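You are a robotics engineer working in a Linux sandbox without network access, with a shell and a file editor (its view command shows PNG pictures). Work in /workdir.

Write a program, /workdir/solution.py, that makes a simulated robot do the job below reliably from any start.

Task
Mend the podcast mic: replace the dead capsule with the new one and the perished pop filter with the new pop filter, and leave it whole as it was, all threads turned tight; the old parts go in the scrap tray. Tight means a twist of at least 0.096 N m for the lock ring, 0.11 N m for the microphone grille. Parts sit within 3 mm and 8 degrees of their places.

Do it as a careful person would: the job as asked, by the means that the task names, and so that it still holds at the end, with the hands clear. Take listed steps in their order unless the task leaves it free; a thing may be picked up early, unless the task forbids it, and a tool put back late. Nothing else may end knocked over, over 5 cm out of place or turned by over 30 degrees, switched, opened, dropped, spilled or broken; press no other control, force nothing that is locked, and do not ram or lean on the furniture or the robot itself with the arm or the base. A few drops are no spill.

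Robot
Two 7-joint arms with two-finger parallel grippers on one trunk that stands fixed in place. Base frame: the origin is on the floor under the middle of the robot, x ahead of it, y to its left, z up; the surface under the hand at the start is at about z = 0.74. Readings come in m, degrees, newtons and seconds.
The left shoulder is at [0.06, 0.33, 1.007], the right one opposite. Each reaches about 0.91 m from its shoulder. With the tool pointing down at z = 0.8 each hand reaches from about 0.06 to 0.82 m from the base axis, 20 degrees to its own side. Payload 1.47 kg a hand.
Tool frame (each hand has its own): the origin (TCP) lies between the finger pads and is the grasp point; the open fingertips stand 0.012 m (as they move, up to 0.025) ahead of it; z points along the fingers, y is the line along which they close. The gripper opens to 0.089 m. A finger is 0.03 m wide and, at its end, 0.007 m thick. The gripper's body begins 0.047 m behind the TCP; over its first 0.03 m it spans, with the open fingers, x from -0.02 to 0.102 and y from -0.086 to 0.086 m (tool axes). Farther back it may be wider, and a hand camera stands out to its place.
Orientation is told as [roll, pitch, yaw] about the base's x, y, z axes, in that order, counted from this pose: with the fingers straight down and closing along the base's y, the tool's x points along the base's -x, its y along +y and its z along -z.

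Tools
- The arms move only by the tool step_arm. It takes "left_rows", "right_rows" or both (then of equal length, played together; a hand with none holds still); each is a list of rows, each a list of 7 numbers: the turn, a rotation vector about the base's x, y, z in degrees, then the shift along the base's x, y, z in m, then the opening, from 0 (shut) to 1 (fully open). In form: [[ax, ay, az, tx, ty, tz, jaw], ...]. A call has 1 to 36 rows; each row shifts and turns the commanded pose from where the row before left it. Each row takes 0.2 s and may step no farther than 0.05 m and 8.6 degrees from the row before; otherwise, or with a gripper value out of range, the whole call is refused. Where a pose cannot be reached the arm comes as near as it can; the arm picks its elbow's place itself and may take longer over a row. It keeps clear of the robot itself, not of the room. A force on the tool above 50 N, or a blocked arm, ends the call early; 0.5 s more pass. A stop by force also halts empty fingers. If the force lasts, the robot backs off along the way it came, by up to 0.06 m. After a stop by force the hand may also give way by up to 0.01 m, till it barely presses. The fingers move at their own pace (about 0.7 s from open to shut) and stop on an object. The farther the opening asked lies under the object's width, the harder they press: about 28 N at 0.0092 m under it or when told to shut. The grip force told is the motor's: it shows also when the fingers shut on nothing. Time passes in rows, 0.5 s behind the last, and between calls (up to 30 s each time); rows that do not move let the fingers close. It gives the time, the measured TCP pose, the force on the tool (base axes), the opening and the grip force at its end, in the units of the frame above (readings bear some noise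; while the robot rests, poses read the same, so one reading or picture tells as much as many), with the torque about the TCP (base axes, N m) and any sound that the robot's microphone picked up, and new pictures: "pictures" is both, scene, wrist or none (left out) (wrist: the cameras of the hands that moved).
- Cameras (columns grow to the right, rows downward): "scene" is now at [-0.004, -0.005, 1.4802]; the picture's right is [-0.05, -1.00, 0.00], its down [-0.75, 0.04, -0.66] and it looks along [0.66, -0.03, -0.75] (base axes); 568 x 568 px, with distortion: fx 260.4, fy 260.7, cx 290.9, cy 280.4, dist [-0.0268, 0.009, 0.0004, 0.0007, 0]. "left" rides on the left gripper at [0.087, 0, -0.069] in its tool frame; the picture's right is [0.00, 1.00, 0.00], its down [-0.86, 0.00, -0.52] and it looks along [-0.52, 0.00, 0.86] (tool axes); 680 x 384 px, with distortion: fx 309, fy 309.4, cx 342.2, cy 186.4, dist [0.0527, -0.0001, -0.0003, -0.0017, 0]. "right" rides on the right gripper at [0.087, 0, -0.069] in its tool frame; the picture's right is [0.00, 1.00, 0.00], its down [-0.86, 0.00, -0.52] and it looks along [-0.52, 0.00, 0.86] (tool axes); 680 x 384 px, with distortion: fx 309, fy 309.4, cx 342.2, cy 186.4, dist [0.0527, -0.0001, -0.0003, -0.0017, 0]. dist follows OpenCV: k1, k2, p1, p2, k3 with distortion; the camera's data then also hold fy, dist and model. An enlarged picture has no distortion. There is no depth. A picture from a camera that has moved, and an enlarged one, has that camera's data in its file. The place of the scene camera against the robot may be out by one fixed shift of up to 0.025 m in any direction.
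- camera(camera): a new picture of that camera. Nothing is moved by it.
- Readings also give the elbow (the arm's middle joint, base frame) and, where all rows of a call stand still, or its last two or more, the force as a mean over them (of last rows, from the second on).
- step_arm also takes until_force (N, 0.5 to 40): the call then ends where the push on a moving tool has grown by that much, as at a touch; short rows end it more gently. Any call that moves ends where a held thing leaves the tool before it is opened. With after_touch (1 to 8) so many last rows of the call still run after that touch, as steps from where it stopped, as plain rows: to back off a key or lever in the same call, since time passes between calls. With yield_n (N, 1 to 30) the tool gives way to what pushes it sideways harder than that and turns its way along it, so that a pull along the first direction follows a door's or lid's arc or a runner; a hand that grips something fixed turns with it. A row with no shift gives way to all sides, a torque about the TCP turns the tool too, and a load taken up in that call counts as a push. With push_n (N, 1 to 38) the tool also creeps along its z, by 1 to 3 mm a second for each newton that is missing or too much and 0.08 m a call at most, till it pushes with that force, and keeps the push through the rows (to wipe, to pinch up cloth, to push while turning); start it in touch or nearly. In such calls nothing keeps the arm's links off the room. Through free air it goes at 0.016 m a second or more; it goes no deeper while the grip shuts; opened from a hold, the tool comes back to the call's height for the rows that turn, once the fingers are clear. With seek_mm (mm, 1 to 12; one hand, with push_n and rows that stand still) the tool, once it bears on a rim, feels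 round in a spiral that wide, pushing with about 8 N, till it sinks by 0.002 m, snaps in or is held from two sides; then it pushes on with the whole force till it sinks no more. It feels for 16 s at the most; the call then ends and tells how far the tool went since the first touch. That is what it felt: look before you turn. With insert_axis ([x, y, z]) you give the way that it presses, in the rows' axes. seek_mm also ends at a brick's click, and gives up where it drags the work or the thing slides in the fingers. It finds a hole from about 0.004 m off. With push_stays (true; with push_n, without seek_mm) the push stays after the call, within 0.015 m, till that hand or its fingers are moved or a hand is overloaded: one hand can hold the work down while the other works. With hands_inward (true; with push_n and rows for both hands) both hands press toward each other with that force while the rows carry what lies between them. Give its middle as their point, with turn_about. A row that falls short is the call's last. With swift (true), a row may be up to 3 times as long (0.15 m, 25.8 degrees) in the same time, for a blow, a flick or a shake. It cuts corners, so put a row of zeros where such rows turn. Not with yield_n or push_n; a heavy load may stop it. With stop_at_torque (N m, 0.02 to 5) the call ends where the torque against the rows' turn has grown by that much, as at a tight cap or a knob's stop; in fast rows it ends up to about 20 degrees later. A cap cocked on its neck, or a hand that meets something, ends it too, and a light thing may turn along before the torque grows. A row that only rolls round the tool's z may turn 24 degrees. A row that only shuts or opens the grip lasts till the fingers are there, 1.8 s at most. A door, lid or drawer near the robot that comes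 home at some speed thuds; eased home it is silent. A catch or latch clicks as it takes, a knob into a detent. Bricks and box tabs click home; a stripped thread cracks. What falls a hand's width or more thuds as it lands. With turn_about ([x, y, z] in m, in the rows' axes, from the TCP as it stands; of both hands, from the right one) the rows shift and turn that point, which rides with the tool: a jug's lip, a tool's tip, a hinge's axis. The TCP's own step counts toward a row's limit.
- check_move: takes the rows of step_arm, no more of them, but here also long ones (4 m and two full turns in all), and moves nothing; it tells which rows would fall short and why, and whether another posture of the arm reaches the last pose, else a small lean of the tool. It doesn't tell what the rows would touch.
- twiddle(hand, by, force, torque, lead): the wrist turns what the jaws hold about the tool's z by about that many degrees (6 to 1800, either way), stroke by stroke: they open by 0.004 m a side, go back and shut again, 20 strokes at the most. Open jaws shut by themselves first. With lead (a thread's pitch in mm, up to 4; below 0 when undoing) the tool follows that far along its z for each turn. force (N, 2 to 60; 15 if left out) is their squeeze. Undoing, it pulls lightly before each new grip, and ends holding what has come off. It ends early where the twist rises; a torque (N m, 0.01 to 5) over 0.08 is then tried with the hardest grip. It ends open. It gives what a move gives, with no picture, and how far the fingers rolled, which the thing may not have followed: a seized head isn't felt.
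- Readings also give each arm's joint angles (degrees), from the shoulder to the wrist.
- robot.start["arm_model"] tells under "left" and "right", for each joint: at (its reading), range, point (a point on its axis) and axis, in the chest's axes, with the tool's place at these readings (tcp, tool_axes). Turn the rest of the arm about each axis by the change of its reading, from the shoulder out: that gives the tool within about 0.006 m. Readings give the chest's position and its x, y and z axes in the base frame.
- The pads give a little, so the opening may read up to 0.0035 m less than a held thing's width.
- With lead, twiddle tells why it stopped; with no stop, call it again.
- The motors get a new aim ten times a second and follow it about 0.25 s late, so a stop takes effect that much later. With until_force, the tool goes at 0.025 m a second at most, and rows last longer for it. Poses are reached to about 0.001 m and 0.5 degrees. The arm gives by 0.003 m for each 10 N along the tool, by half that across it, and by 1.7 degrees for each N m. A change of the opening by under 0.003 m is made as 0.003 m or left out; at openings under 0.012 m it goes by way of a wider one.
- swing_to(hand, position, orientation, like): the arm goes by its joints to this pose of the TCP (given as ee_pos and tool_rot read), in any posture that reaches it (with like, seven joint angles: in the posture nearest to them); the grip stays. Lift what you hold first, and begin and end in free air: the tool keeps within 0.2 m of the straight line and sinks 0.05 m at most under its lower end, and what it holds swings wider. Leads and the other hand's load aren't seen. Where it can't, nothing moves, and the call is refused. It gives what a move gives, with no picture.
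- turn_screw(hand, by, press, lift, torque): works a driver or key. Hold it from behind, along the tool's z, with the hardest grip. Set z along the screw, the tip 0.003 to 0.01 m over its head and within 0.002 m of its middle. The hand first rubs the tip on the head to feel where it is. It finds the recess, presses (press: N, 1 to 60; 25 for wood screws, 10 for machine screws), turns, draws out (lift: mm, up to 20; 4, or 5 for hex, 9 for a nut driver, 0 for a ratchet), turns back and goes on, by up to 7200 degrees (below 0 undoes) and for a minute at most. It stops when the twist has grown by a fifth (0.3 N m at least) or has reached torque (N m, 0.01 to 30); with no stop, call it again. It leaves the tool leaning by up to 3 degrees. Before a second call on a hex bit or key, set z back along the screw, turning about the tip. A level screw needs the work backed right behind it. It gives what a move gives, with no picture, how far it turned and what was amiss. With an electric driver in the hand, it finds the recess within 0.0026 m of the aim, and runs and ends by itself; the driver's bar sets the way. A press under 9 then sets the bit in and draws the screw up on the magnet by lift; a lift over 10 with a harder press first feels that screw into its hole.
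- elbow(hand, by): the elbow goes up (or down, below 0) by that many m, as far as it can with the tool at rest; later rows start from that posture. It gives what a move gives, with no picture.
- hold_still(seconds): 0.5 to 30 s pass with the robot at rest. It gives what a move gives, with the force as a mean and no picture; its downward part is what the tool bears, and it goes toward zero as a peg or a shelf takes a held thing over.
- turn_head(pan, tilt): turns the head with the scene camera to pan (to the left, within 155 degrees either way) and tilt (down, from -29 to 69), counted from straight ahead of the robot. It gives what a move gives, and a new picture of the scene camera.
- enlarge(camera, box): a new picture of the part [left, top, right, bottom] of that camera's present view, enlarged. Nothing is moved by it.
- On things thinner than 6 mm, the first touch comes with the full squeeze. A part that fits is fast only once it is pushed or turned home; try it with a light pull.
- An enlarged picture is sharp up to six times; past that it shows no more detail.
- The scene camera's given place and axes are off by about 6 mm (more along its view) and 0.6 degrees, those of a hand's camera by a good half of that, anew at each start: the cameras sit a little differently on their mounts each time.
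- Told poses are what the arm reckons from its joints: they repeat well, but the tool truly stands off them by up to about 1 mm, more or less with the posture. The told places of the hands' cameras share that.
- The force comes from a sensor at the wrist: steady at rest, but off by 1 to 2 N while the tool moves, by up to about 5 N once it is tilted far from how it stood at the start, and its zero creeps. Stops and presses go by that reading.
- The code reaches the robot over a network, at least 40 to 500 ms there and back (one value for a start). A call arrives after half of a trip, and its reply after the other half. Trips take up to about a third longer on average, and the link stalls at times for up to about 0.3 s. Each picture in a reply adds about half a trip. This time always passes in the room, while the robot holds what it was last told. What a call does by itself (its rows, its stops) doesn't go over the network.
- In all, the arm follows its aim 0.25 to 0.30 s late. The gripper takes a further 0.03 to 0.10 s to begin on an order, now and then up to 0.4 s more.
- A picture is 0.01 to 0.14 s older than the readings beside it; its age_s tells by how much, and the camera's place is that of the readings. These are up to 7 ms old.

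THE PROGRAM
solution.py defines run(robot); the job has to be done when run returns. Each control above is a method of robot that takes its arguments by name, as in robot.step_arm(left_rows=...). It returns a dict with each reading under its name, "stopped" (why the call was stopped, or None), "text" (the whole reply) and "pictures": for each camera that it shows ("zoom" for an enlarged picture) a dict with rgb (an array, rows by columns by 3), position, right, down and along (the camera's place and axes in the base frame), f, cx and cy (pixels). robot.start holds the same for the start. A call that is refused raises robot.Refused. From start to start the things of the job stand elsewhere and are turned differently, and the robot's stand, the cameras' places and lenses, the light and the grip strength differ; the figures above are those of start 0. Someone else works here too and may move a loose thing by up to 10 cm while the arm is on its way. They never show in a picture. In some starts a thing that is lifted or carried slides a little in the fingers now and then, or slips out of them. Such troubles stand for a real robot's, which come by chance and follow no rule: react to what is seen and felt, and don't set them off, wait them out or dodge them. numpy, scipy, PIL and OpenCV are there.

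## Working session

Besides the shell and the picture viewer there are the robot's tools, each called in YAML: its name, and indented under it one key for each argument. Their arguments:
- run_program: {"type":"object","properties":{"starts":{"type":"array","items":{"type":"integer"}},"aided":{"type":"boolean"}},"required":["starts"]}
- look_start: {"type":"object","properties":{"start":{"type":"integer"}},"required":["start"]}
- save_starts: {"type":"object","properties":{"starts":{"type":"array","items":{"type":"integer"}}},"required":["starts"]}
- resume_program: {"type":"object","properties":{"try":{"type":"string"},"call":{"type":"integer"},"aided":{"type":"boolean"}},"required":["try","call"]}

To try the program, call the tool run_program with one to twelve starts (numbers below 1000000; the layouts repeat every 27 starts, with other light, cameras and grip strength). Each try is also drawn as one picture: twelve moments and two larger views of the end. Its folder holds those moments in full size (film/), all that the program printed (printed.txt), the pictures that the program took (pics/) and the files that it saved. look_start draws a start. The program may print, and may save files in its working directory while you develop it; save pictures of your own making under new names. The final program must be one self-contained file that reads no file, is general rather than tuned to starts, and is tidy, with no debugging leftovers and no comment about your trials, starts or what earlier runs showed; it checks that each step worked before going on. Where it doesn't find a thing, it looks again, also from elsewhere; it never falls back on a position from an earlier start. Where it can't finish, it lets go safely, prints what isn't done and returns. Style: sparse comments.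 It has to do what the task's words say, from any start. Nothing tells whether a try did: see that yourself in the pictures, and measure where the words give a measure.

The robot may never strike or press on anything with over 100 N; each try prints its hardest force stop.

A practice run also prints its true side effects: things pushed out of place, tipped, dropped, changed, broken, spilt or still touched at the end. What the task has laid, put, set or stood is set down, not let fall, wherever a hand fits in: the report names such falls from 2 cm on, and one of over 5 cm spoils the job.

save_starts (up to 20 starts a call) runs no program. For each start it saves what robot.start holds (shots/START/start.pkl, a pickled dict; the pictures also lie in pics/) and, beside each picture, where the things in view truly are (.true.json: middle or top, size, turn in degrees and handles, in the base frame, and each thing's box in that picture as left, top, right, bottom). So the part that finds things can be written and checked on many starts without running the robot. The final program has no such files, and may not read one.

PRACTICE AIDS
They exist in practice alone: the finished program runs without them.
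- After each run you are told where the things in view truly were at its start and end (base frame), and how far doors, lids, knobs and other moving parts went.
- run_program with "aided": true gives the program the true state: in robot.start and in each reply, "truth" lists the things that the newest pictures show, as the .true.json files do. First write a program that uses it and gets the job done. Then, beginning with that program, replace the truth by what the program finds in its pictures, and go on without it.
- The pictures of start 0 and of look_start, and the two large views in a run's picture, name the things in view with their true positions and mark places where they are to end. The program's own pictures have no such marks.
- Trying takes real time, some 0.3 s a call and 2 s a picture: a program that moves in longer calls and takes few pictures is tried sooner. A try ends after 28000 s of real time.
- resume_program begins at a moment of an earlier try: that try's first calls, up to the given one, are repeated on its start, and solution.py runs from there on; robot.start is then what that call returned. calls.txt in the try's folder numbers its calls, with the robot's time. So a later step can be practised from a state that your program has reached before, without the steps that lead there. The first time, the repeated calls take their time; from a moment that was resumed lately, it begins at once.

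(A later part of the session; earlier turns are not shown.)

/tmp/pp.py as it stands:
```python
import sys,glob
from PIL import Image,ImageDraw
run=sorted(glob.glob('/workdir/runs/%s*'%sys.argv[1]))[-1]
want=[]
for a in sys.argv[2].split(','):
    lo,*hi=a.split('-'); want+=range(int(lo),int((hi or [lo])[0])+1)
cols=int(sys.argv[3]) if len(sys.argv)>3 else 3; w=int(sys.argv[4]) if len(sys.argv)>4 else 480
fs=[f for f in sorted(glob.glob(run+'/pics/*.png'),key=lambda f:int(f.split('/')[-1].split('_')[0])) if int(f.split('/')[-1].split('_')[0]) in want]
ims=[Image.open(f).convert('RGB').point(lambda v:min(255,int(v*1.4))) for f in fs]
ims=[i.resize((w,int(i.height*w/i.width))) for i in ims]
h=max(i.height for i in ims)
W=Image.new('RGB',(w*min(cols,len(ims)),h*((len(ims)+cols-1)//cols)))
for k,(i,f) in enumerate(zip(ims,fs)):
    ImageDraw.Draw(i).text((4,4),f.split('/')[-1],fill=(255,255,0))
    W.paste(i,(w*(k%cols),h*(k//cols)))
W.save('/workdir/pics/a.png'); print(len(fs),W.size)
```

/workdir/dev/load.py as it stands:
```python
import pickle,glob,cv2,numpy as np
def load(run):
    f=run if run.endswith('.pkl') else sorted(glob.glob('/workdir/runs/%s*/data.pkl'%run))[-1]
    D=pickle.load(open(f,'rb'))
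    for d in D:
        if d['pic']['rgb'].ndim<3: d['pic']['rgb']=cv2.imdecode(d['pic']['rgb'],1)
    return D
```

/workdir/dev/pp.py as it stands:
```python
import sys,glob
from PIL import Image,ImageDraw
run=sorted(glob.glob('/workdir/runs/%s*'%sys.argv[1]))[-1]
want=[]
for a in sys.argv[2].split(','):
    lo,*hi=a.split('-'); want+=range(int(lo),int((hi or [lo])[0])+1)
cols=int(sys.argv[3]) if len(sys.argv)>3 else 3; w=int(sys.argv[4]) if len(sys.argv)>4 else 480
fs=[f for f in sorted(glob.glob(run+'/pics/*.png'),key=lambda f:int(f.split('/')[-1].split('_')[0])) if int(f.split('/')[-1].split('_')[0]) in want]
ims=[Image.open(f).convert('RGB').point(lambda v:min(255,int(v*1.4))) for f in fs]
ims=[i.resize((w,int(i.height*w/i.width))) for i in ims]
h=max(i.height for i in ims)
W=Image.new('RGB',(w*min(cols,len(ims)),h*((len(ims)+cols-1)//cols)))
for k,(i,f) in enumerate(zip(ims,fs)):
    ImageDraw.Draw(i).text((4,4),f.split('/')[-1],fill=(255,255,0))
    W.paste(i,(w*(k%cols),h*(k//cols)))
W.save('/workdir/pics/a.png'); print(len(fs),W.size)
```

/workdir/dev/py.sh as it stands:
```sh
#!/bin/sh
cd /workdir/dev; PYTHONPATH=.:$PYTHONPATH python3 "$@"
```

```bash
cd /workdir/dev; cat p2_vision.py
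```

```text
class Shape:
    """A round body, given by its cross-section: (radius, height) in mm, anticlockwise."""

    CELL = 0.00025

    def __init__(self, *corners, blur=0.0002, lying=90):
        self.corners = np.array(corners, float) / 1000
        self.radius, self.height = self.corners.max(0)
        self.blur, self.lying = blur, lying
        sides = np.roll(self.corners, -1, 0) - self.corners
        self.normals = sides[:, ::-1] * [1, -1] / np.linalg.norm(sides, axis=1, keepdims=True)
        section = np.zeros((int(self.height / self.CELL) + 4, int(self.radius / self.CELL) + 4), np.uint8)
        cv2.fillPoly(section, [np.round(self.corners / self.CELL).astype(np.int32) + [0, 1]], 1)
        self.section = cv2.erode(section, np.ones((3, 3), np.uint8)) > 0

    def holds(self, points):
        """Which points, given in the body's own axes, lie inside it."""
        rows, columns = self.section.shape
        r = np.round(np.hypot(points[..., 0], points[..., 1]) / self.CELL).astype(int)
        z = np.round(points[..., 2] / self.CELL).astype(int) + 1
        return self.section[np.clip(z, 0, rows - 1), np.minimum(r, columns - 1)]

    def edges(self, eye, spacing):
        """Points and tangents of the rims and outlines that face the eye."""
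        points, tangents = [], []
        distance, facing = np.hypot(*eye[:2]), np.arctan2(eye[1], eye[0])
        for i, (r, z) in enumerate(self.corners):
            before, after = self.normals[i - 1], self.normals[i]
            r2, z2 = self.corners[(i + 1) % len(self.corners)]
            if r > 0:
                angles = np.arange(0, 2 * np.pi, spacing / r)
                seen = [n[0] * (distance * np.cos(angles - facing) - r) + n[1] * (eye[2] - z) > 0
                        for n in (before, after)]
                crease = before @ after < (0.8 if max(abs(before[0]), abs(after[0])) > 0.97 else 0.5)
                angles = angles[seen[0] | seen[1] if crease else seen[0] ^ seen[1]]
                points += [(r * np.cos(a), r * np.sin(a), z) for a in angles]
                tangents += [(-np.sin(a), np.cos(a), 0) for a in angles]
            grazing = (r - after[1] * (eye[2] - z) / after[0]) / distance if after[0] > 0.05 else 2
            if abs(grazing) < 1 and r + r2 > 0:
                count = int(np.hypot(r2 - r, z2 - z) / spacing + 0.5)
                for a in facing + np.arccos(grazing) * np.array([1, -1]):
                    first, last = at(r * heading(np.degrees(a)), z), at(r2 * heading(np.degrees(a)), z2)
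                    points += [first + (k + 0.5) / count * (last - first) for k in range(count)]
                    tangents += [(last - first) / norm(last - first)] * count
        return np.array(points), np.array(tangents)


@dataclass
class Body:
    """A shape at a place: the middle of its underside and the direction of its axis."""
    shape: Shape
    foot: np.ndarray
    axis: np.ndarray = None

    def __post_init__(self):
        self.axis = UP if self.axis is None else self.axis / norm(self.axis)
        across = np.cross(self.axis, [0.6, 0.8, 0.0] if abs(self.axis[2]) > 0.3 else UP)
        across /= norm(across)
        self.axes = np.column_stack([across, np.cross(self.axis, across), self.axis])

    @property
    def middle(self):
        return self.foot + self.axis * self.shape.height / 2

    @property
    def tilt(self):
        return float(np.degrees(np.arccos(np.clip(self.axis[2], -1, 1))))

    @property
    def bottom(self):
        return self.skin()[:, 2].min()

    @property
    def on_stand(self):
        return abs(self.bottom - STAND_TOP) < 0.001

    @property
    def posture(self):
        return "upright" if self.tilt < 45 else "lying" if self.tilt < 135 else "flipped"

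    @property
    def swivel(self):
        """The axes about which it can be turned as it rests, and look different."""
        return [UP] if self.posture == "lying" else []

    def holds(self, points):
        return self.shape.holds((points - self.foot) @ self.axes)

    def distance(self, points):
        """From the nearest of the points to the cylinder round it."""
        x, y, z = ((points - self.middle) @ self.axes).T
        beyond = np.maximum([np.hypot(x, y) - self.shape.radius, np.abs(z) - self.shape.height / 2], 0)
        return float(np.hypot(*beyond).min())

    def skin(self, grown=0.0, shares=(0.0,)):
        """Points all round it: on its rims, or at these shares of the way from each rim to the next."""
        corners, angles = self.shape.corners, np.linspace(0, 2 * np.pi, 16, endpoint=False)
        sides = np.roll(corners, -1, 0) - corners
        wide = (np.linalg.norm(sides, axis=1) > 0.0025) | (shares == (0.0,))
        r, z = np.concatenate([(corners + s * sides + grown * self.shape.normals)[wide] for s in shares]).T
        local = np.stack([np.outer(r, np.cos(angles)), np.outer(r, np.sin(angles)), np.outer(z, np.ones(16))], -1)
        return self.foot + local.reshape(-1, 3) @ self.axes.T

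    def shifted(self, shift):
        return Body(self.shape, self.foot + shift, self.axis)


def at_rest(shape, xy, level, axis=UP):
    """A body with its middle over xy, in the posture of rest that is nearest to this axis."""
    tilt = np.radians(min((0, shape.lying, 180), key=lambda tilt: abs(np.cos(np.radians(tilt)) - axis[2])))
    body = Body(shape, np.zeros(3), np.sin(tilt) * heading(bearing(axis)) + np.cos(tilt) * UP)
    return body.shifted(at(xy[:2] - body.middle[:2], level - body.bottom))


class View:
    """A hand camera's picture, freed of distortion, with the camera's corrected place."""

    def __init__(self, picture, tcp, tool, gap, mount, correction):
        self.tcp, self.tool, self.gap, self.mount = tcp, tool, gap, mount
        self.focal = np.array([picture["f"], picture.get("fy", picture["f"])])
        self.centre = np.array([picture["cx"], picture["cy"]])
        self.rgb = np.ascontiguousarray(picture["rgb"])
        if picture.get("dist") is not None:
            lens = np.array([[self.focal[0], 0, self.centre[0]], [0, self.focal[1], self.centre[1]], [0, 0, 1]])
            maps = cv2.initUndistortRectifyMap(lens, np.array(picture["dist"], float), None, lens,
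                                               self.rgb.shape[1::-1], cv2.CV_32FC1)
            self.rgb = cv2.remap(self.rgb, *maps, cv2.INTER_LINEAR, borderMode=cv2.BORDER_REPLICATE)
        self.log = np.log(self.rgb.astype(np.float32) + BLACK)
        red, green, blue = np.moveaxis(cv2.GaussianBlur(self.log, (0, 0), 1.0), -1, 0)
        fine, coarse = (cv2.GaussianBlur(self.log.mean(2), (0, 0), sigma) for sigma in (0.7, 3))
        grain = cv2.GaussianBlur(np.abs(fine - coarse), (0, 0), 6)
        self.colours = np.dstack([red - green, blue - green, (red + green + blue) / 3, grain])
        self.slopes = {}
        self.correct(correction)

    def correct(self, correction):
        place, axes = self.mount
        self.eye = self.tcp + self.tool @ (place + correction[:3])
        self.axes = self.tool @ Rotation.from_rotvec([*correction[3:5], 0]).as_matrix() @ axes

    def project(self, points):
        local = (points - self.eye) @ self.axes
        return local[..., :2] / np.maximum(local[..., 2:], 1e-3) * self.focal + self.centre

    def scale(self, point):
        """Pixels per metre at a point."""
        return self.focal[0] / max((point - self.eye) @ self.axes[:, 2], 1e-3)

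    def inside(self, pixels, margin=3):
        return np.all((pixels >= margin) & (pixels < np.array(self.rgb.shape[1::-1]) - margin), -1)

    def sample(self, points, hiding=()):
        """Colour and grain at the points; not a number where the fingers or these bodies are in front."""
        hidden = np.zeros(self.rgb.shape[:2], np.uint8)
        fingers = [self.tcp + finger_points(self.gap, side) @ self.tool.T for side in (-1, 1)]
        for skin in fingers + [body.skin(0.003) for body in hiding]:
            skin = skin[(skin - self.eye) @ self.axes[:, 2] > 0.02]
            if len(skin) > 2:
                cv2.fillConvexPoly(hidden, cv2.convexHull(self.project(skin).astype(np.int32)), 1)
        pixels = np.round(self.project(points))
        inside = self.inside(pixels)
        column, row = np.moveaxis(pixels * inside[..., None], -1, 0).astype(int)
        seen = inside & (cv2.dilate(hidden, np.ones((7, 7), np.uint8))[row, column] == 0)
        return np.where(seen[..., None], self.colours[row, column], np.nan)

    def colours_of(self, body, others=()):
        """Samples of its walls and outer faces; the middle of an end may be of another stuff."""
        points = body.skin(0.0002, (0.25, 0.5, 0.75))
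        points = points[np.linalg.norm(np.cross(points - body.foot, body.axis), axis=1) > body.shape.radius / 2]
        colours = self.sample(points[self.clear(points, [body, *others])])
        return colours[~np.isnan(colours[:, 0])]

    def in_fingers(self, points):
        x, y, z = np.moveaxis((points - self.tcp) @ self.tool, -1, 0)
        behind_tip = fingertip(self.gap) + 0.001 - z
        outside = np.abs(y) - self.gap / 2
        return ((behind_tip > 0) & (np.abs(x) < 0.0165 + 0.03 * (behind_tip > 0.055))
                & (outside > -0.0006) & (outside < 0.009 + 0.45 * behind_tip))

    def clear(self, points, bodies):
        """Which points are hidden neither by the bodies nor by the fingers."""
        rays = self.eye - points
        lengths = np.linalg.norm(rays, axis=1, keepdims=True)
        steps = np.r_[np.arange(0.0005, 0.02, 0.0007), np.arange(0.02, lengths.max() - 0.05, 0.0025)]
        way = points[:, None] + (rays / lengths)[:, None] * steps[:, None]
        hidden = self.in_fingers(way)
        for body in bodies:
            if body.distance(way[::8, ::4].reshape(-1, 3)) < 0.015:
                hidden |= body.holds(way)
        return ~hidden.any(1) & self.inside(self.project(points))

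    def edges(self, body, others=()):
        """The body's visible edge points, and their normals in the picture."""
        points, tangents = body.shape.edges((self.eye - body.foot) @ body.axes, body.shape.radius / 14)
        points, tangents = body.foot + points @ body.axes.T, tangents @ body.axes.T
        seen = self.clear(points, [body, *others])
        along = self.project(points[seen] + tangents[seen] * 1e-4) - self.project(points[seen])
        return points[seen], along[:, ::-1] * [1, -1] / (np.linalg.norm(along, axis=1, keepdims=True) + 1e-12)

    def slope(self, sigma, meshed):
        """The picture's colour gradients at one sharpness; for meshed things also those of its grain."""
        if (sigma, meshed) not in self.slopes:
            brightness = self.log.mean(2, keepdims=True)
            layers = [0.7 * brightness, 1.5 * (self.log - brightness)]
            if meshed:
                layers.append(3 * np.abs(brightness - cv2.GaussianBlur(brightness, (0, 0), sigma)[..., None]))
            smooth = cv2.GaussianBlur(np.concatenate(layers, 2), (0, 0), sigma)
            down, right = np.gradient(smooth * 2.5 * sigma, axis=(0, 1))
            products = [right * right, 2 * right * down, down * down]
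            self.slopes[sigma, meshed] = np.dstack([p.sum(2) for p in products])
        return self.slopes[sigma, meshed]

    def contrast(self, body, pixels, normals, blur=0.0):
        """How strong an edge with these normals is at these pixels (edge points by places)."""
        sigma = max(1.0, round(2 * max(blur, body.shape.blur) * self.scale(body.middle)) / 2)
        slope = self.slope(sigma, body.shape.blur > 0.0005)
        found = cv2.remap(slope, *np.moveaxis(pixels.astype(np.float32), -1, 0), cv2.INTER_LINEAR)
        nx, ny = normals.T[..., None]
        return np.sqrt(np.maximum(found[..., 0] * nx * nx + found[..., 1] * nx * ny + found[..., 2] * ny * ny, 0))

    def match(self, body, others, reach):
        """For each edge point, the nearest clear edge of the picture across it."""
        points, normals = self.edges(body, others)
        if len(points) < 12:
            return points[:0], normals[:0], np.zeros(0), np.zeros(0)
        scale = self.scale(body.middle)
        count = int(max(reach * scale, 2.5) * 2) + 1
        offsets = np.arange(-count, count + 1) / 2
        pixels = self.project(points)
        strength = self.contrast(body, pixels[:, None] + normals[:, None] * offsets[:, None], normals)
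        left, middle, right = strength[:, :-2], strength[:, 1:-1], strength[:, 2:]
        nearness = np.exp(-2 * (offsets[1:-1] / offsets[-1]) ** 2)
        peaks = np.sqrt(middle) * nearness * ((middle > left) & (middle >= right))
        best = np.arange(len(points)), peaks.argmax(1)
        bend = np.minimum(left[best] - 2 * middle[best] + right[best], -1e-6)
        offset = offsets[1:-1][best[1]] + np.clip((left[best] - right[best]) / bend / 4, -0.25, 0.25)
        weight = np.clip((middle[best] - 0.02) / 0.1, 0, 1) * (peaks[best] > 0)
        return points, normals, (pixels * normals).sum(1) + offset, weight

    def misfit(self, points, normals, target):
        """Distances from the matched edges, in metres at the points."""
        depth = (points - self.eye) @ self.axes[:, 2]
        return ((self.project(points) * normals).sum(1) - target) * depth / self.focal[0]

    def search(self, body, ways, reach, others=(), count=1):
        """The places, shifted along the ways, where the body's edges fall best on the picture's."""
        points, normals = self.edges(body, others)
        if len(points) < 12:
            return [body]
        half = int(min(reach / 0.0005, 10 if len(ways) > 2 else 25))
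        steps = np.linspace(-reach, reach, 2 * half + 1)
        shifts = np.stack(np.meshgrid(*[steps] * len(ways)), -1).reshape(-1, len(ways)) @ np.array(ways)
        strength = self.contrast(body, self.project(points[:, None] + shifts), normals, 0.35 * reach / half)
        score = np.minimum(strength, 0.25).mean(0)
        found = []
        while len(found) < count and score.max() > 0:
            best = shifts[score.argmax()]
            found.append(body.shifted(best))
            score[np.linalg.norm(shifts - best, axis=1) < max(0.003, 3 * reach / half)] = 0
        return found or [body]

    def locate(self, body, ways, reach, others=(), also=(), tilts=(), count=3):
        """The best fit within reach along the ways; it may also shift along `also` and tilt."""
        guesses = [body] + self.search(body, ways, reach, others, count)
        fits = [self.fit(guess, [*ways, *also], tilts, others) for guess in guesses]
        return max(fits, key=lambda fit: fit[1] - 2 * norm(fit[0].foot - body.foot))

    def evidence(self, body, others=(), blur=0.0):
        """How much the picture's edges stand out along the body's own, less what chance would give."""
        points, normals = self.edges(body, others)
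        if len(points) < 12:
            return -np.inf
        blur = max(blur, body.shape.blur)
        step = max(1.0, blur * self.scale(body.middle))
        offsets = step * (np.array([[-5], [0], [5]]) + [-1, 0, 1]).reshape(-1, 1)
        strength = self.contrast(body, self.project(points)[:, None] + normals[:, None] * offsets, normals, blur)
        before, on, after = strength.reshape(-1, 3, 3).max(2).T
        beside = np.sqrt(before * after)
        return (np.mean((on - beside) / (on + beside + 0.03)) - 0.1) * len(points) ** 0.5

    def recognise(self, body, reach, others=()):
        """In which posture of rest, and where within reach, a body of this shape explains the picture best."""
        axes = [UP, -UP] + [heading(angle) for angle in range(0, 360, 12)]
        found = [self.search(at_rest(body.shape, body.middle, body.bottom, axis), LEVEL, reach, others, 2)
                 for axis in axes]
        lying = sorted(sum(found[2:], []), key=lambda b: -self.evidence(b, others, 0.0008))
        trials = found[0] + found[1] * (body.shape is not DAMPER) + lying[:6]
        fits = [self.fit(b, LEVEL, b.swivel, others) for b in trials]
        return max(fits, key=lambda fit: self.evidence(fit[0], others) + 0.2 * (fit[0].posture == "upright"))

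    def propped(self, body, reach, others=()):
        """Fits within reach for a body that leans on something low."""
        ray, guesses, fits = body.middle - self.eye, [], []
        for tilt, angle in product(np.radians([25, 50, 72, 108, 130, 155]), range(0, 360, 20)):
            axis = np.sin(tilt) * heading(angle) + np.cos(tilt) * UP
            guess = Body(body.shape, body.middle - axis * body.shape.height / 2, axis)
            guesses += self.search(guess.shifted(ray * (TABLE + 0.004 - guess.bottom) / ray[2]), LEVEL, reach, others)
        for guess in sorted(guesses, key=lambda guess: -self.evidence(guess, others, 0.0008))[:8]:
            for _ in range(2):
                guess, quality = self.fit(guess, np.eye(3), guess.axes.T[:2], others)
            if -0.004 < guess.bottom - TABLE < 0.016 and self.evidence(guess, others) > 4:
                fits.append((guess, quality))
        return fits

    def fit(self, body, ways=(), tilts=(), others=()):
        """Refine a body's place along the ways and about the tilt axes; gives it and the share of edges found."""
        ways, tilts = np.reshape(ways, (-1, 3)), np.reshape(tilts, (-1, 3))
        for reach in (0.002, 0.0012, 0.0007):
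            points, normals, target, weight = self.match(body, others, max(reach, 1.5 * body.shape.blur))
            if weight.sum() < 8:
                return body, 0.0

            def moved(p, what):
                turn = Rotation.from_rotvec(p[len(ways):] @ tilts / body.shape.radius / 1000)
                return body.middle + turn.apply(what - body.middle) + p[:len(ways)] @ ways / 1000

            def residuals(p):
                return np.r_[self.misfit(moved(p, points), normals, target) * weight * 1000, 0.03 * p]

            p = least_squares(residuals, np.zeros(len(ways) + len(tilts)), loss="cauchy", f_scale=reach * 300).x
            near = np.exp(-(self.misfit(moved(p, points), normals, target) / (0.0004 + body.shape.blur)) ** 2)
            foot = moved(p, body.foot)
            body = Body(body.shape, foot, moved(p, body.foot + body.axis) - foot)
        return body, float(np.mean(near * np.minimum(2 * weight, 1)))


def calibrate(views, bodies, correction):
    """The camera's mounting error (shift, and tilt against the tool's z) and the bodies' places anew."""
    for reach in (0.003, 0.002, 0.001, 0.0007):
        matches = []
        for view in views:
            view.correct(correction)
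            for i, body in enumerate(bodies):
                others = [b for b in bodies if b is not body] + [Body(s, at(body.foot, z)) for s, z in FRAME[1:3]]
                matches.append((view, i, *view.match(body, others, reach)))

        def residuals(p):
            shifts = p[5:].reshape(-1, 2)
            found = [p[:3] / 50, p[3:5] / 15, p[5:] / 1000]
            for view, i, points, normals, target, weight in matches:
                view.correct(p[:5] / 1000)
                found.append(view.misfit(points + at(shifts[i] / 1000, 0), normals, target) * weight * 1000)
            return np.concatenate(found)

        first = np.r_[correction * 1000, np.zeros(2 * len(bodies))]
        solution = least_squares(residuals, first, loss="cauchy", f_scale=reach * 300)
        correction, shifts = solution.x[:5] / 1000, solution.x[5:].reshape(-1, 2) / 1000
        bodies = [Body(b.shape, b.foot + at(shift, 0)) for b, shift in zip(bodies, shifts)]
    return correction, bodies


def likeness(colours, wanted):
    """0 to 1: how like the wanted colour these are. Both count from the mat's colour."""
    hue = np.array(wanted[:2])
    along = colours[..., :2] @ hue / (hue @ hue)
    aside = np.linalg.norm(colours[..., :2] - along[..., None] * hue, axis=-1) / (0.05 + 0.2 * norm(hue))
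    paler = np.maximum(1 - along, (along - 1) / 2) / 0.45
    return np.nan_to_num(np.exp(-(aside**2 + paler**2 + ((colours[..., 2] - wanted[2]) / 0.7) ** 2) ** 2 / 2))


def same_hue(colour, mat, wanted):
    """Whether a colour as sampled, be it in deep shade, is the wanted one."""
    shade = (1 - BLACK / np.exp(mat[2])) / max(0.35, 1 - BLACK / np.exp(colour[2]))
    hue, wanted = shade * colour[:2] - mat[:2], np.array(wanted[:2])
    along = hue @ wanted / (wanted @ wanted)
    near = min(norm(hue - wanted), norm(colour[:2] - mat[:2] - wanted)) < 0.22
    return near or 0.25 < along < 2.5 and along * norm(wanted) > 0.82 * norm(hue)


def is_mat(colours):
    return (np.abs(colours[..., 0]) < 0.08) & (np.abs(colours[..., 1]) < 0.14) & (np.abs(colours[..., 2] + 0.2) < 0.8)


def is_shade(colours):
    return (np.abs(colours[..., 0]) < 0.2) & (np.abs(colours[..., 1]) < 0.2) & (colours[..., 2] < -0.7)


def mat_colour(views):
    """The commonest colour in the middle of the table."""
    colours = np.vstack([view.sample(grid_at(TABLE)[80:150:2, 60:-60:2]).reshape(-1, 4) for view in views])
    colours = colours[~np.isnan(colours[:, 0])]
    if len(colours) < 200:
        raise Trouble("the table is not in view")
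    trials = colours[::len(colours) // 100]
    alike = np.all(np.abs(colours - trials[:, None]) < [0.04, 0.06, 0.4, 1], -1)
    return np.median(colours[alike[alike.sum(1).argmax()]], 0) * [1, 1, 1, 0]


def grid_at(z):
    return np.dstack([GRID, np.full(GRID.shape[:2], z)])


def away_from(point):
    """How far each cell of the grid lies from a point."""
    return np.linalg.norm(GRID - point[:2], axis=-1)


def cells(points):
    """The indices of the grid's cells under these points."""
    indices = np.round((points[:, :2] - GRID[0, 0]) / GRID_STEP).astype(int)
    return tuple(np.clip(indices, 0, np.array(GRID.shape[:2]) - 1).T)


def spots(view, mat, part, z, hiding=()):
    """Places on the level z that stand out in the part's colour and size, as (score, xy), best first."""
    like = likeness(view.sample(grid_at(z), hiding) - mat, part.colour).astype(np.float32)
    size = part.shape.radius / GRID_STEP
    score = cv2.GaussianBlur(like, (0, 0), 0.6 * size) - 1.3 * cv2.GaussianBlur(like, (0, 0), 2.5 * size)
    peaks = (score == ndimage.maximum_filter(score, int(3 * size))) & (score > 0.1)
    return sorted(zip(score[peaks], GRID[peaks]), key=lambda spot: -spot[0])


def on_its_level(view, mat, body, quality, others):
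    """A fit anew: on the mat or on the board, by the colour round the body and by which of them fits better."""
    if body.on_stand:
        return body, quality
    radius = 0.005 + np.linalg.norm((body.skin() - body.middle)[:, :2], axis=1).max()
    ring = np.array([at(body.middle, body.bottom) + radius * heading(a) for a in range(0, 360, 15)])
    warmth = view.sample(ring, [body])[:, 0] - mat[0]
    wood = np.sum(warmth > 0.2) / max(1, np.isfinite(warmth).sum())
    ray, fits = body.middle - view.eye, []
    for level, share in ((TABLE, 1 - wood), (BOARD, wood)):
        if abs(level - body.bottom) < 0.003:
            fits.append((quality + 0.15 * share, body, quality))
        elif share > 0.1:
            fit = view.fit(body.shifted(ray * (level - body.bottom) / ray[2]), LEVEL, body.swivel, others)
            fits.append((fit[1] + 0.15 * share, *fit))
    return max(fits, key=lambda fit: fit[0])[1:]


@dataclass
class Tray:
    middle: np.ndarray
    long_side: np.ndarray
    doubt: float  # grows with the misfit and the slant of the view

    def inside(self, xy):
        """How far inside its rim."""
        sides = np.array([self.long_side, [-self.long_side[1], self.long_side[0]]])
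        return (TRAY_SIZE / 2 - np.abs((xy - self.middle) @ sides.T)).min(-1)

    def outdates(self, other):
        """Whether this sighting is the better one, or shows that the tray was moved."""
        moved = norm(self.middle - other.middle)
        return self.doubt < other.doubt + 0.6 * (moved - 0.01) * (0.01 < moved < 0.14)


def tray_in(view, mat, hiding=()):
    """The scrap tray, a red oblong with mat all round it; or None."""
    colours = view.sample(grid_at(TABLE + 0.018), hiding) - mat
    labels, count = ndimage.label(ndimage.binary_opening(likeness(colours, TRAY_COLOUR) > 0.2, iterations=2))
    found = []
    for label in range(1, count + 1):
        red = GRID[labels == label].astype(np.float32)
        middle, sides, angle = cv2.minAreaRect(red)
        misfit = norm(np.sort(sides)[::-1] - TRAY_SIZE) + 0.03 * (1 - len(red) * GRID_STEP**2 / np.prod(TRAY_SIZE))
        slant = norm(view.eye[:2] - middle) / (view.eye[2] - TABLE)
        tray = Tray(np.array(middle), heading(angle + 90 * (sides[1] > sides[0]))[:2], misfit + 0.015 * slant)
        around = colours[(np.abs(tray.inside(GRID) + 0.022) < 0.008) & ~np.isnan(colours[..., 0])]
        if tray.doubt < 0.06 and np.sum(is_mat(around) | is_shade(around)) > 0.7 * len(around):
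            found.append(tray)
    return min(found, key=lambda tray: tray.doubt, default=None)
```

```bash
cd /workdir/dev; cat off.py | head -40; ./py.sh pp.py 076_start39 165-188 6 320; ls ../runs/076_start39/pics | sed -n 1,400p | grep png | tr '\n' ' ' | cut -c1-3000
```

```text
"""offline helpers"""
import sys,os,json,glob; sys.path.insert(0,'/workdir/dev')
from load import load
from PIL import Image
for f in ('p1_base','p2_vision','shapes'):
    if os.path.exists(f'/workdir/dev/{f}.py'): exec(compile(open(f'/workdir/dev/{f}.py').read(),f,'exec'))
np.set_printoptions(precision=2,suppress=True,linewidth=170)
CAMERA=np.array([0.087,0,-0.069]); CAMERA_AXES=np.array([[0.0,1.0,0.0],[-0.855,0.0,-0.5186],[-0.5186,0.0,0.855]])
def view(d,c=None):
    c=d.get('correction',np.zeros(6)) if c is None else c
    r=d['rot']; return View(d['pic'],d['pos'],tool_axes(r[2],-r[1],r[0]),d['gap'],d.get('mount',(CAMERA,CAMERA_AXES.T)),c)
def draw(v,bodies,others=(),gain=1.6,up=1,crop=None,text=''):
    im=np.clip(v.rgb*gain,0,255).astype(np.uint8)
    if up!=1: im=cv2.resize(im,None,fx=up,fy=up,interpolation=cv2.INTER_CUBIC)
    for b in bodies:
        P,N=v.edges(b,[o for o in list(bodies)+list(others) if o is not b])
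        for u in v.project(P): cv2.circle(im,tuple(((u+.5)*up*8-4).round().astype(int)),8,(255,0,255),-1,cv2.LINE_AA,3)
    if crop is not None:
        c=(v.project(bodies[0].middle)*up).astype(int); h=int(crop*v.scale(bodies[0].middle)*up)
        im=cv2.resize(cv2.getRectSubPix(im,(2*h,2*h),(float(c[0]),float(c[1]))),(440,440),interpolation=cv2.INTER_AREA)
    cv2.putText(im,text,(3,14),0,0.45,(255,255,0),1)
    return im
def sheet(ims,cols=3,name='a',w=None):
    if w: ims=[cv2.resize(i,(w,int(i.shape[0]*w/i.shape[1])),interpolation=cv2.INTER_AREA) for i in ims]
    h=max(i.shape[0] for i in ims); w=max(i.shape[1] for i in ims)
    W=np.zeros((h*((len(ims)+cols-1)//cols),w*min(cols,len(ims)),3),np.uint8)
    for k,i in enumerate(ims): W[h*(k//cols):h*(k//cols)+i.shape[0],w*(k%cols):w*(k%cols)+i.shape[1]]=i
    Image.fromarray(W).save(f'/workdir/pics/{name}.png')
XY=np.eye(3)[:2]
def rough(views,m):
    A=[];b=[]
    for v in views:
        v.correct(np.zeros(6)); f=v.search(Body(FOAM,at(m,0.846)),np.eye(3),0.02); f,q=v.fit(f,np.eye(3))
        A.append(np.hstack([np.eye(3)[:,:2],-v.tool])); b.append(f.foot-UP*0.846)
    p=np.linalg.lstsq(np.vstack(A),np.concatenate(b),rcond=None)[0]
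    return p[:2],np.r_[p[2:],0,0,0]
def stats(v,b,others=()):
    P,N,T,W=v.match(b,others,0.0015); e=v.misfit(P,N,T)*1000
    L=(P-b.foot)@b.axes; out=np.sign(((v.project(P+0.001*(L*[1,1,0]/np.hypot(L[:,0],L[:,1])[:,None])@b.axes.T)-v.project(P))*N).sum(1))
    eye=(v.eye-b.foot)@b.axes; ang=np.abs(wrapped(np.degrees(np.arctan2(L[:,1],L[:,0])-np.arctan2(eye[1],eye[0]))))
12 (1920, 362)
000_left.png 000_right.png 000_scene.png 001_left.png 002_right.png 004_left.png 006_left.png 009_right.png 011_right.png 012_right.png 013_zoom.png 014_right.png 016_zoom.png 020_zoom.png 022_zoom.png 024_zoom.png 031_zoom.png 033_zoom.png 035_zoom.png 039_zoom.png 046_zoom.png 048_right.png 049_zoom.png 057_zoom.png 061_zoom.png 088_zoom.png 090_right.png 091_zoom.png 098_zoom.png 101_zoom.png 109_zoom.png 112_right.png 113_zoom.png 119_zoom.png 122_zoom.png 128_zoom.png 130_right.png 131_zoom.png 137_zoom.png 140_zoom.png 168_zoom.png 169_zoom.png 171_right.png 172_zoom.png 173_zoom.png 175_zoom.png 177_zoom.png 181_right.png 182_zoom.png 183_zoom.png 185_zoom.png 187_zoom.png 190_zoom.png 196_zoom.png 202_zoom.png 209_zoom.png 215_zoom.png 221_zoom.png 228_zoom.png 234_zoom.png 
```

View /workdir/pics/a.png

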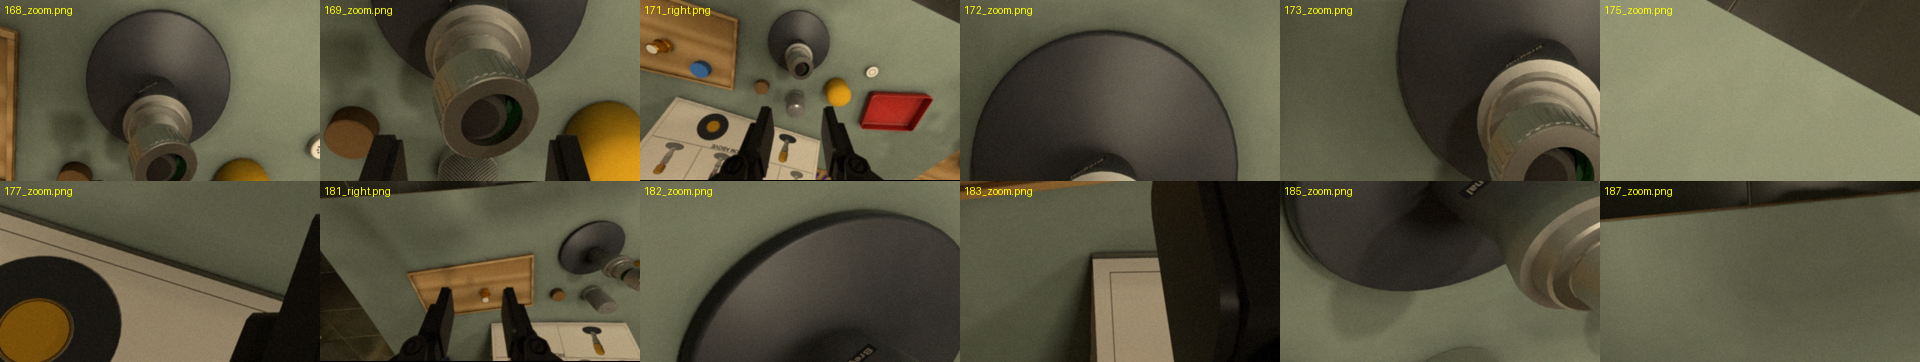

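```bash
cd /workdir/dev; cat p3_hand.py; cat shapes.py; sed -n 1,200p p1_base.py
```

```text
@dataclass
class Way:
    """A pose of the hand at a part on the table."""
    tcp: np.ndarray
    yaw: float
    lean: float
    opening: float
    aside: float = 0.0  # how far off the middle of the pads the part is


class Hand:
    """One arm. It keeps track of the commanded pose, from which the rows are counted."""

    def __init__(self, robot, side):
        self.robot, self.side = robot, side
        self.sign = 1 if side == "left" else -1
        self.reply = {**robot.start, **robot.camera(camera=side)}
        self.lens = self.reply["pictures"][side]
        self.mount = ((self.lens["position"] - self.position) @ self.axes,
                      self.axes.T @ np.column_stack([self.lens[k] for k in ("right", "down", "along")]))
        self.opening = self.gap
        self.correction = np.zeros(5)
        self.mat = None
        self.load = self.held = self.held_gap = self.last_held = None
        self.resting = True
        self.take_bearings()

    def read(self, name):
        return np.array(self.reply[f"{self.side}_{name}"], float)

    @property
    def position(self):
        return self.read("ee_pos")

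    @property
    def axes(self):
        roll, pitch, yaw = self.read("tool_rot")
        return tool_axes(yaw, -pitch, roll)

    @property
    def gap(self):
        return float(self.read("finger_gap"))

    def take_bearings(self):
        _, pitch, yaw = self.read("tool_rot")
        self.aim, self.aim_axes, self.readings = self.position, self.axes, 1
        by_wrist = self.yaw_at(self.aim, self.read("joint angles")[6] + 165)
        self.yaw, self.lean = by_wrist + wrapped(yaw - by_wrist), -float(np.round(pitch))

    def azimuth(self, point):
        return bearing(point[:2] - SHOULDER[self.side][:2])

    def yaw_at(self, point, turn=0.0):
        """The yaw that lies `turn` degrees (0 to 310) from the near end of the wrist's range."""
        return self.azimuth(point) + self.sign * (turn + 15)

    def nearest_yaw(self, yaw, point):
        """The yaw within the wrist's range that points most nearly this way."""
        turn = (self.sign * (yaw - self.yaw_at(point)) + 30) % 360 - 30
        return self.yaw_at(point, np.clip(turn, -15, 315))

    def spare_reach(self, point, yaw=0.0, lean=0.0):
        z = tool_axes(yaw, lean)[:, 2]
        to_flange = point - 0.247 * z - SHOULDER[self.side]
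        along = to_flange @ z
        return 0.641 - np.hypot(along, np.sqrt((to_flange**2).sum(-1) - along**2) - 0.076)

    def within_reach(self, point, yaw=0.0, lean=0.0):
        while self.spare_reach(point, yaw, lean) < 0:
            point = point - 0.004 * heading(self.azimuth(point))
        return point

    def take(self, part, body):
        """Note that the fingers hold this part, which is now there."""
        self.load, self.held_gap, self.last_held = part, self.gap, self.position
        self.held = Body(body.shape, (body.foot - self.position) @ self.axes, body.axis @ self.axes)

    def lose(self):
        part, self.load = self.load, None
        part.near, part.upset = self.last_held[:2], True
        raise Trouble(f"the {part.name} slipped out of the fingers")

    @property
    def carried(self):
        return Body(self.held.shape, self.position + self.axes @ self.held.foot, self.axes @ self.held.axis)

    @property
    def hang(self):
        """How far the fingers and what they hold reach below the TCP."""
        return max(0.025, self.position[2] - self.carried.bottom) if self.load else 0.025

    @property
    def barely_holds(self):
        return fingertip(self.gap) - (self.held.foot[2] - self.held.shape.height) < 0.0045

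    @property
    def release(self):
        """The opening that lets go of the held part."""
        return 0.012 + (self.gap if abs(self.held.axis[1]) > 0.7 else 2 * self.load.shape.radius)

    @property
    def setting_lean(self):
        """The lean at which the held part is upright, or else as much nearer to that as it can rest."""
        if abs(self.held.axis[1]) > 0.7:
            return 0.0
        leans = wrapped(bearing(-self.held.axis[[2, 0]]) + np.array([0, 90, -90, 180]))
        lean = next(lean for lean in leans if BACK - 18 < lean < AHEAD + 8)
        return float(np.clip(5 * round(lean / 5), BACK, AHEAD))

    @property
    def low(self):
        """The height of the TCP below which it might meet a part standing on the table."""
        return TABLE + GRILLE.height + 0.005 + self.hang

    def call(self, control, **arguments):
        try:
            self.reply = {**self.reply, **getattr(self.robot, control)(**arguments)}
        except self.robot.Refused as refusal:
            raise Trouble(f"the robot refused a call: {refusal}") from None
        return self.reply["stopped"]

    def play(self, rows, **options):
        for first in range(0, len(rows), 36):
            part = [[float(v) for v in row] for row in rows[first:first + 36]]
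            if self.call("step_arm", **{f"{self.side}_rows": part}, **options):
                break
        return self.reply["stopped"]

    def row(self, turn=(0, 0, 0), shift=(0, 0, 0)):
        return [*turn, *shift, min(1.0, max(0.0, self.opening / FULL_OPENING))]

    def turn_to(self, axes):
        turn = Rotation.from_matrix(axes @ self.aim_axes.T).as_rotvec(degrees=True)
        self.aim_axes = axes
        return turn

    def rows_to(self, point, yaw, lean, step, roll):
        only_roll = abs(lean) + abs(self.lean) < 0.01 and norm(point - self.aim) < 0.003
        angle = np.hypot(yaw - self.yaw, lean - self.lean)
        count = int(max(1, np.ceil(norm(point - self.aim) / step), np.ceil(angle / (roll if only_roll else 8))))
        rows, origin = [], self.aim
        for share in np.arange(1, count + 1) / count:
            shift = np.round(origin + share * (point - origin) - self.aim, 4)  # rows count in tenths of a mm
            axes = tool_axes(self.yaw + share * (yaw - self.yaw), self.lean + share * (lean - self.lean))
            rows.append(self.row(self.turn_to(axes), shift))
            self.aim = self.aim + shift
        self.yaw, self.lean = yaw, lean
        return rows

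    def trim(self):
        """Rows that take out what the orientation has drifted."""
        turn = self.turn_to(tool_axes(self.yaw, self.lean))
        count = int(np.ceil(norm(turn) / 8)) if norm(turn) > 0.005 else 0
        return [self.row(turn / max(count, 1))] * count

    def move(self, point=None, yaw=None, lean=None, step=0.035, roll=23.5, settle=0, **options):
        """Go straight to a pose; tells why it stopped, if it did."""
        pose = [now if new is None else new for new, now in ((point, self.aim), (yaw, self.yaw), (lean, self.lean))]
        for _ in range(6):
            stopped = self.play(self.trim() + self.rows_to(*pose, step, roll) + [self.row()] * settle, **options)
            if stopped or norm(self.position - self.aim) > 0.005:
                self.restart()
            loosened = "left the tool" in str(stopped)  # a light grip can set this off and yet hold
            if loosened:
                self.last_held = self.position
            if self.load and not self.load.soft and self.gap < min(self.held_gap - 0.003, self.opening + 0.002):
                self.lose()
            if not loosened:
                break
        return stopped

    def restart(self):
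        """After a stop the rows count from where the tool is."""
        self.yaw += wrapped(self.read("tool_rot")[2] - self.yaw)
        self.aim, self.aim_axes, self.readings = self.position, self.axes, 0
        if abs(self.lean + self.read("tool_rot")[1]) > 6:
            self.lean = -float(self.read("tool_rot")[1])

    def go(self, goal=None, **how):
        """A move through free air that has to arrive."""
        goal = np.array(self.aim if goal is None else goal, float)
        stopped = self.move(goal, **how)
        if not stopped and norm(self.position - goal) > 0.005:
            stopped = self.move(goal, **how)
        if stopped or norm(self.position - goal) > 0.005:
            raise Trouble(f"the {self.side} hand did not get to {np.round(goal, 3)}")
        drift = Rotation.from_matrix(self.axes @ self.aim_axes.T).as_rotvec() * [1, 1, 0]
        if norm(self.position - self.aim) > 0.0015 or norm(drift) > 0.009:
            self.readings = 0
        self.readings += 1
        gain = max(0.12, 1 / (self.readings + 0.3))
        self.aim = self.aim + gain * (self.position - self.aim)
        self.aim_axes = Rotation.from_rotvec(gain * drift).as_matrix() @ self.aim_axes

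    def raise_elbow(self):
        """Rolling the wrist swings the elbow aside, in the end up to a joint's limit."""
        if abs((self.read("elbow") - SHOULDER[self.side]) @ heading(self.azimuth(self.aim) + 90)) > 0.08:
            self.call("elbow", hand=self.side, by=0.3)
            self.restart()

    def lower(self, z, force, xy=None, step=0.005):
        """Go down to z by feel; tells whether something was touched."""
        return bool(self.move(at(self.aim if xy is None else xy, z), step=step, until_force=force))

    def jaws(self, opening, settle=0):
        self.opening = opening
        return self.play([self.row()] * (1 + settle))

    def view(self, picture):
        return View(self.reply["pictures"][picture], self.position, self.axes, self.gap, self.mount, self.correction)

    def look(self):
        self.call("camera", camera=self.side)
        return self.view(self.side)

    def zoom(self, point, radius):
        """An enlarged picture of what lies within radius of a point."""
        lens = self.lens
        height, width = lens["rgb"].shape[:2]
        x, y, z = ((point - self.position) @ self.axes - self.mount[0] - self.correction[:3]) @ self.mount[1]
        middle = np.array([lens["cx"], lens["cy"]]) + lens["f"] * np.array([x, y]) / max(z, 0.03)
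        half = np.clip(lens["f"] * radius / max(z, 0.03), 32, height / 2) * np.array([width / height, 1])
        middle = np.clip(middle, half, [width, height] - half)
        self.call("enlarge", camera=self.side, box=[int(v) for v in (*(middle - half), *(middle + half))])
        return self.view("zoom")


STAND = Shape((0, 0), (65.5, 0), (65.8, 9.9), (0, 14))
POST = Shape((0, 0), (14.5, 0), (14.5, 58), (0, 58))
NECK = Shape((0, 0), (14.5, 0), (23.6, 28), (0, 28))
HEAD = Shape((11, -9), (23.6, 0), (19.4, 0), (19.3, 6.8), (18.3, 8), (14, 8), (13.9, 23.6), (13, 24.3), (11, 24.1))
FOAM = Shape((0, 48), (23.5, 44), (23.5, 0), (27.4, 0), (28.8, 3.8), (28.9, 39.3), (26.4, 48.6), (21.6, 53), (12, 56),
             (0, 57))
GRILLE = Shape((0, 60), (19.8, 58), (19.8, 0), (23.2, 0), (23.2, 12), (22.8, 12.1), (22.8, 56), (21.3, 62), (17.5, 65),
               (8, 66.7), (0, 67), blur=0.001)
FILTER = Shape((0, 13), (14.1, 13), (14.1, 0), (17.9, 0), (18, 16.9), (16.8, 18), (0, 18))
LOCK = Shape((14.6, 0), (17.3, 0), (17.5, 20.4), (16.6, 21.2), (11.1, 21.1), (11.2, 17.9), (14.6, 17.9))
DAMPER = Shape((10.9, 0), (13.7, 0), (13.8, 8.4), (13.1, 9), (10.9, 9))
CAP = Shape((0, 7.5), (10.7, 7.5), (10.7, 0), (13.4, 0), (13.5, 9.5), (12.3, 10.6), (0, 10.6))
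CAPSULE = Shape((0, 0), (9.2, 0), (10.4, 1.2), (10.4, 14.2), (13.7, 14.2), (13.8, 16.3), (10.5, 16.6), (10.5, 36.3),
                (8.8, 37.7), (8.3, 37.7), (8.3, 37.6), (0, 37.6), lying=99)
FRAME = (STAND, TABLE), (POST, TABLE), (NECK, 0.798), (HEAD, 0.826)  # with the heights of their undersides


@dataclass(eq=False)
class Part:
    name: str
    shape: Shape
    colour: tuple      # log of red by green, of blue by green and of brightness, less the mat's
    seat: float        # height of its underside on the mic
    hold: float        # how far above its underside the TCP grips it
    width: float       # where it is gripped
    squeeze: float     # the opening asked for
    pitch: float = 0.0
    body: Body = None  # where it was last seen, when off the mic
    near: tuple = None  # where to look first, when it has gone missing
    upset: bool = False  # whether it may have fallen over

    @property
    def soft(self):
        return self.shape in (FOAM, FILTER)

    @property
    def wide(self):
        return 2 * self.shape.radius + 0.016

    def surplus(self, body, yaw):
        """By how much it is wider between the fingers than when they hold it by its sides."""
        endwise = abs(body.axis @ heading(yaw + 90)) > 0.7
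        return (self.shape.height - self.width - 0.002 * self.soft) * endwise

    def grip(self, body, yaw, lean, aside=0.0):
        """Where the TCP goes to grip it as it rests; a tipped part so that the fingers allow tipping it on."""
        surplus = self.surplus(body, yaw)
        lowest = body.bottom + 0.001 - (finger_points(self.width + surplus, 1) @ tool_axes(yaw, lean)[2]).min()
        touch, z, behind = body.middle, lowest, 0.014
        if body.posture == "upright":
            z, behind = body.foot[2] + self.hold, 0.02
        elif body.posture == "lying":
            touch = body.middle if surplus else body.foot + (self.hold - 0.012) * body.axis
            z, behind = body.middle[2] + 0.008, 0.028
        return at(touch + (aside - behind * np.sin(np.radians(lean))) * heading(yaw), max(lowest, z))


def parts():
    return (Part("foam windshield", FOAM, (0.33, -1.1, -0.25), 0.846, 0.028, 0.0554, 0.0554),
            Part("grille", GRILLE, (0.08, 0.05, -0.2), 0.826, 0.047, 0.045, 0.039, pitch=0.001),
            Part("perished pop filter", FILTER, (0.3, -0.28, -0.5), 0.865, 0.029, 0.035, 0.0346),
            Part("resonator cap", CAP, (0.09, 0.03, 0.35), 0.8663, 0.0262, 0.0265, 0.021),
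            Part("lock ring", LOCK, (0.08, 0.04, -0.35), 0.844, 0.0265, 0.034, 0.028, pitch=0.00125),
            Part("damping ring", DAMPER, (-0.5, -0.39, -0.6), 0.8526, 0.0265, 0.0273, 0.022),
            Part("dead capsule", CAPSULE, (0.13, 0.03, -0.85), 0.836, 0.044, 0.0208, 0.014),
            Part("new capsule", CAPSULE, (0.47, -1.0, -0.7), 0.836, 0.044, 0.0208, 0.014),
            Part("new pop filter", FILTER, (-0.36, 0.45, -0.5), 0.865, 0.029, 0.035, 0.0346))
"""Mend the podcast mic: strip it, scrap the old capsule and pop filter, rebuild it with the new ones."""
from dataclasses import dataclass
from itertools import product

import cv2
import numpy as np
from scipy import ndimage
from scipy.optimize import least_squares
from scipy.spatial import ConvexHull
from scipy.spatial.transform import Rotation

TABLE = 0.74
BOARD = TABLE + 0.006
STAND_TOP = TABLE + 0.0112
TRAY_FLOOR, TRAY_RIM = TABLE + 0.004, TABLE + 0.025
FULL_OPENING = 0.089
SHOULDER = {"left": np.array([0.06, 0.33, 1.007]), "right": np.array([0.06, -0.33, 1.007])}
UP = np.array([0.0, 0.0, 1.0])
LEVEL = np.eye(3)[:2]
GRID_STEP = 0.003
GRID = np.stack(np.meshgrid(np.arange(0.27, 0.90, GRID_STEP), np.arange(-0.63, 0.63, GRID_STEP), indexing="ij"), -1)
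BLACK = 12
TRAY_SIZE = np.array([0.15, 0.12])
TRAY_COLOUR = (1.1, 0.1, -0.65)
AHEAD, BACK = 25.0, -60.0  # the farthest the hand can lean close over the table


class Trouble(Exception):
    """A step that cannot be done."""


def norm(v):
    return float(np.linalg.norm(v))


def at(xy, z):
    return np.array([xy[0], xy[1], z], float)


def heading(degrees):
    return np.array([np.cos(np.radians(degrees)), np.sin(np.radians(degrees)), 0.0])


def bearing(direction):
    return float(np.degrees(np.arctan2(direction[1], direction[0])))


def wrapped(degrees):
    return (degrees + 180.0) % 360.0 - 180.0


def tool_axes(yaw, lean=0.0, roll=0.0):
    """Fingers down, the camera behind them as seen along yaw; lean points them ahead."""
    return Rotation.from_euler("xyz", [roll, -lean, yaw], degrees=True).as_matrix() @ np.diag([-1.0, 1.0, -1.0])


def fingertip(gap):
    """How far the fingertips stand ahead of the TCP."""
    return np.sqrt(0.055**2 - (gap / 2 - 0.009) ** 2) - 0.030


def finger_points(gap, side):
    """Points round one finger, in the tool's axes."""
    tip = fingertip(gap)
    return np.array([(x, side * (gap / 2 + thickness), z)
                     for z in np.linspace(tip, -0.047, 6) for x in (-0.016, 0, 0.016)
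                     for thickness in (0, 0.008 + 0.45 * (tip - z))])


def gripper_points(gap):
    """Points round the fingers, the gripper's body and the wrist, in the tool's axes."""
    body = [(x, y, z) for x in np.linspace(-0.02, 0.102, 6) for y in np.linspace(-0.086, 0.086, 9)
            for z in (-0.047, -0.077) if x < 0.03 or abs(y) < 0.05]
    rings = [(0.05, -0.07), (0.05, -0.1), (0.05, -0.14), (0.05, -0.18), (0.06, -0.25), (0.12, -0.25)]
    wrist = [at(radius * heading(angle), z) for angle in range(0, 360, 20) for radius, z in rings]
    return np.vstack([finger_points(gap, -1), finger_points(gap, 1), body, wrist])
```

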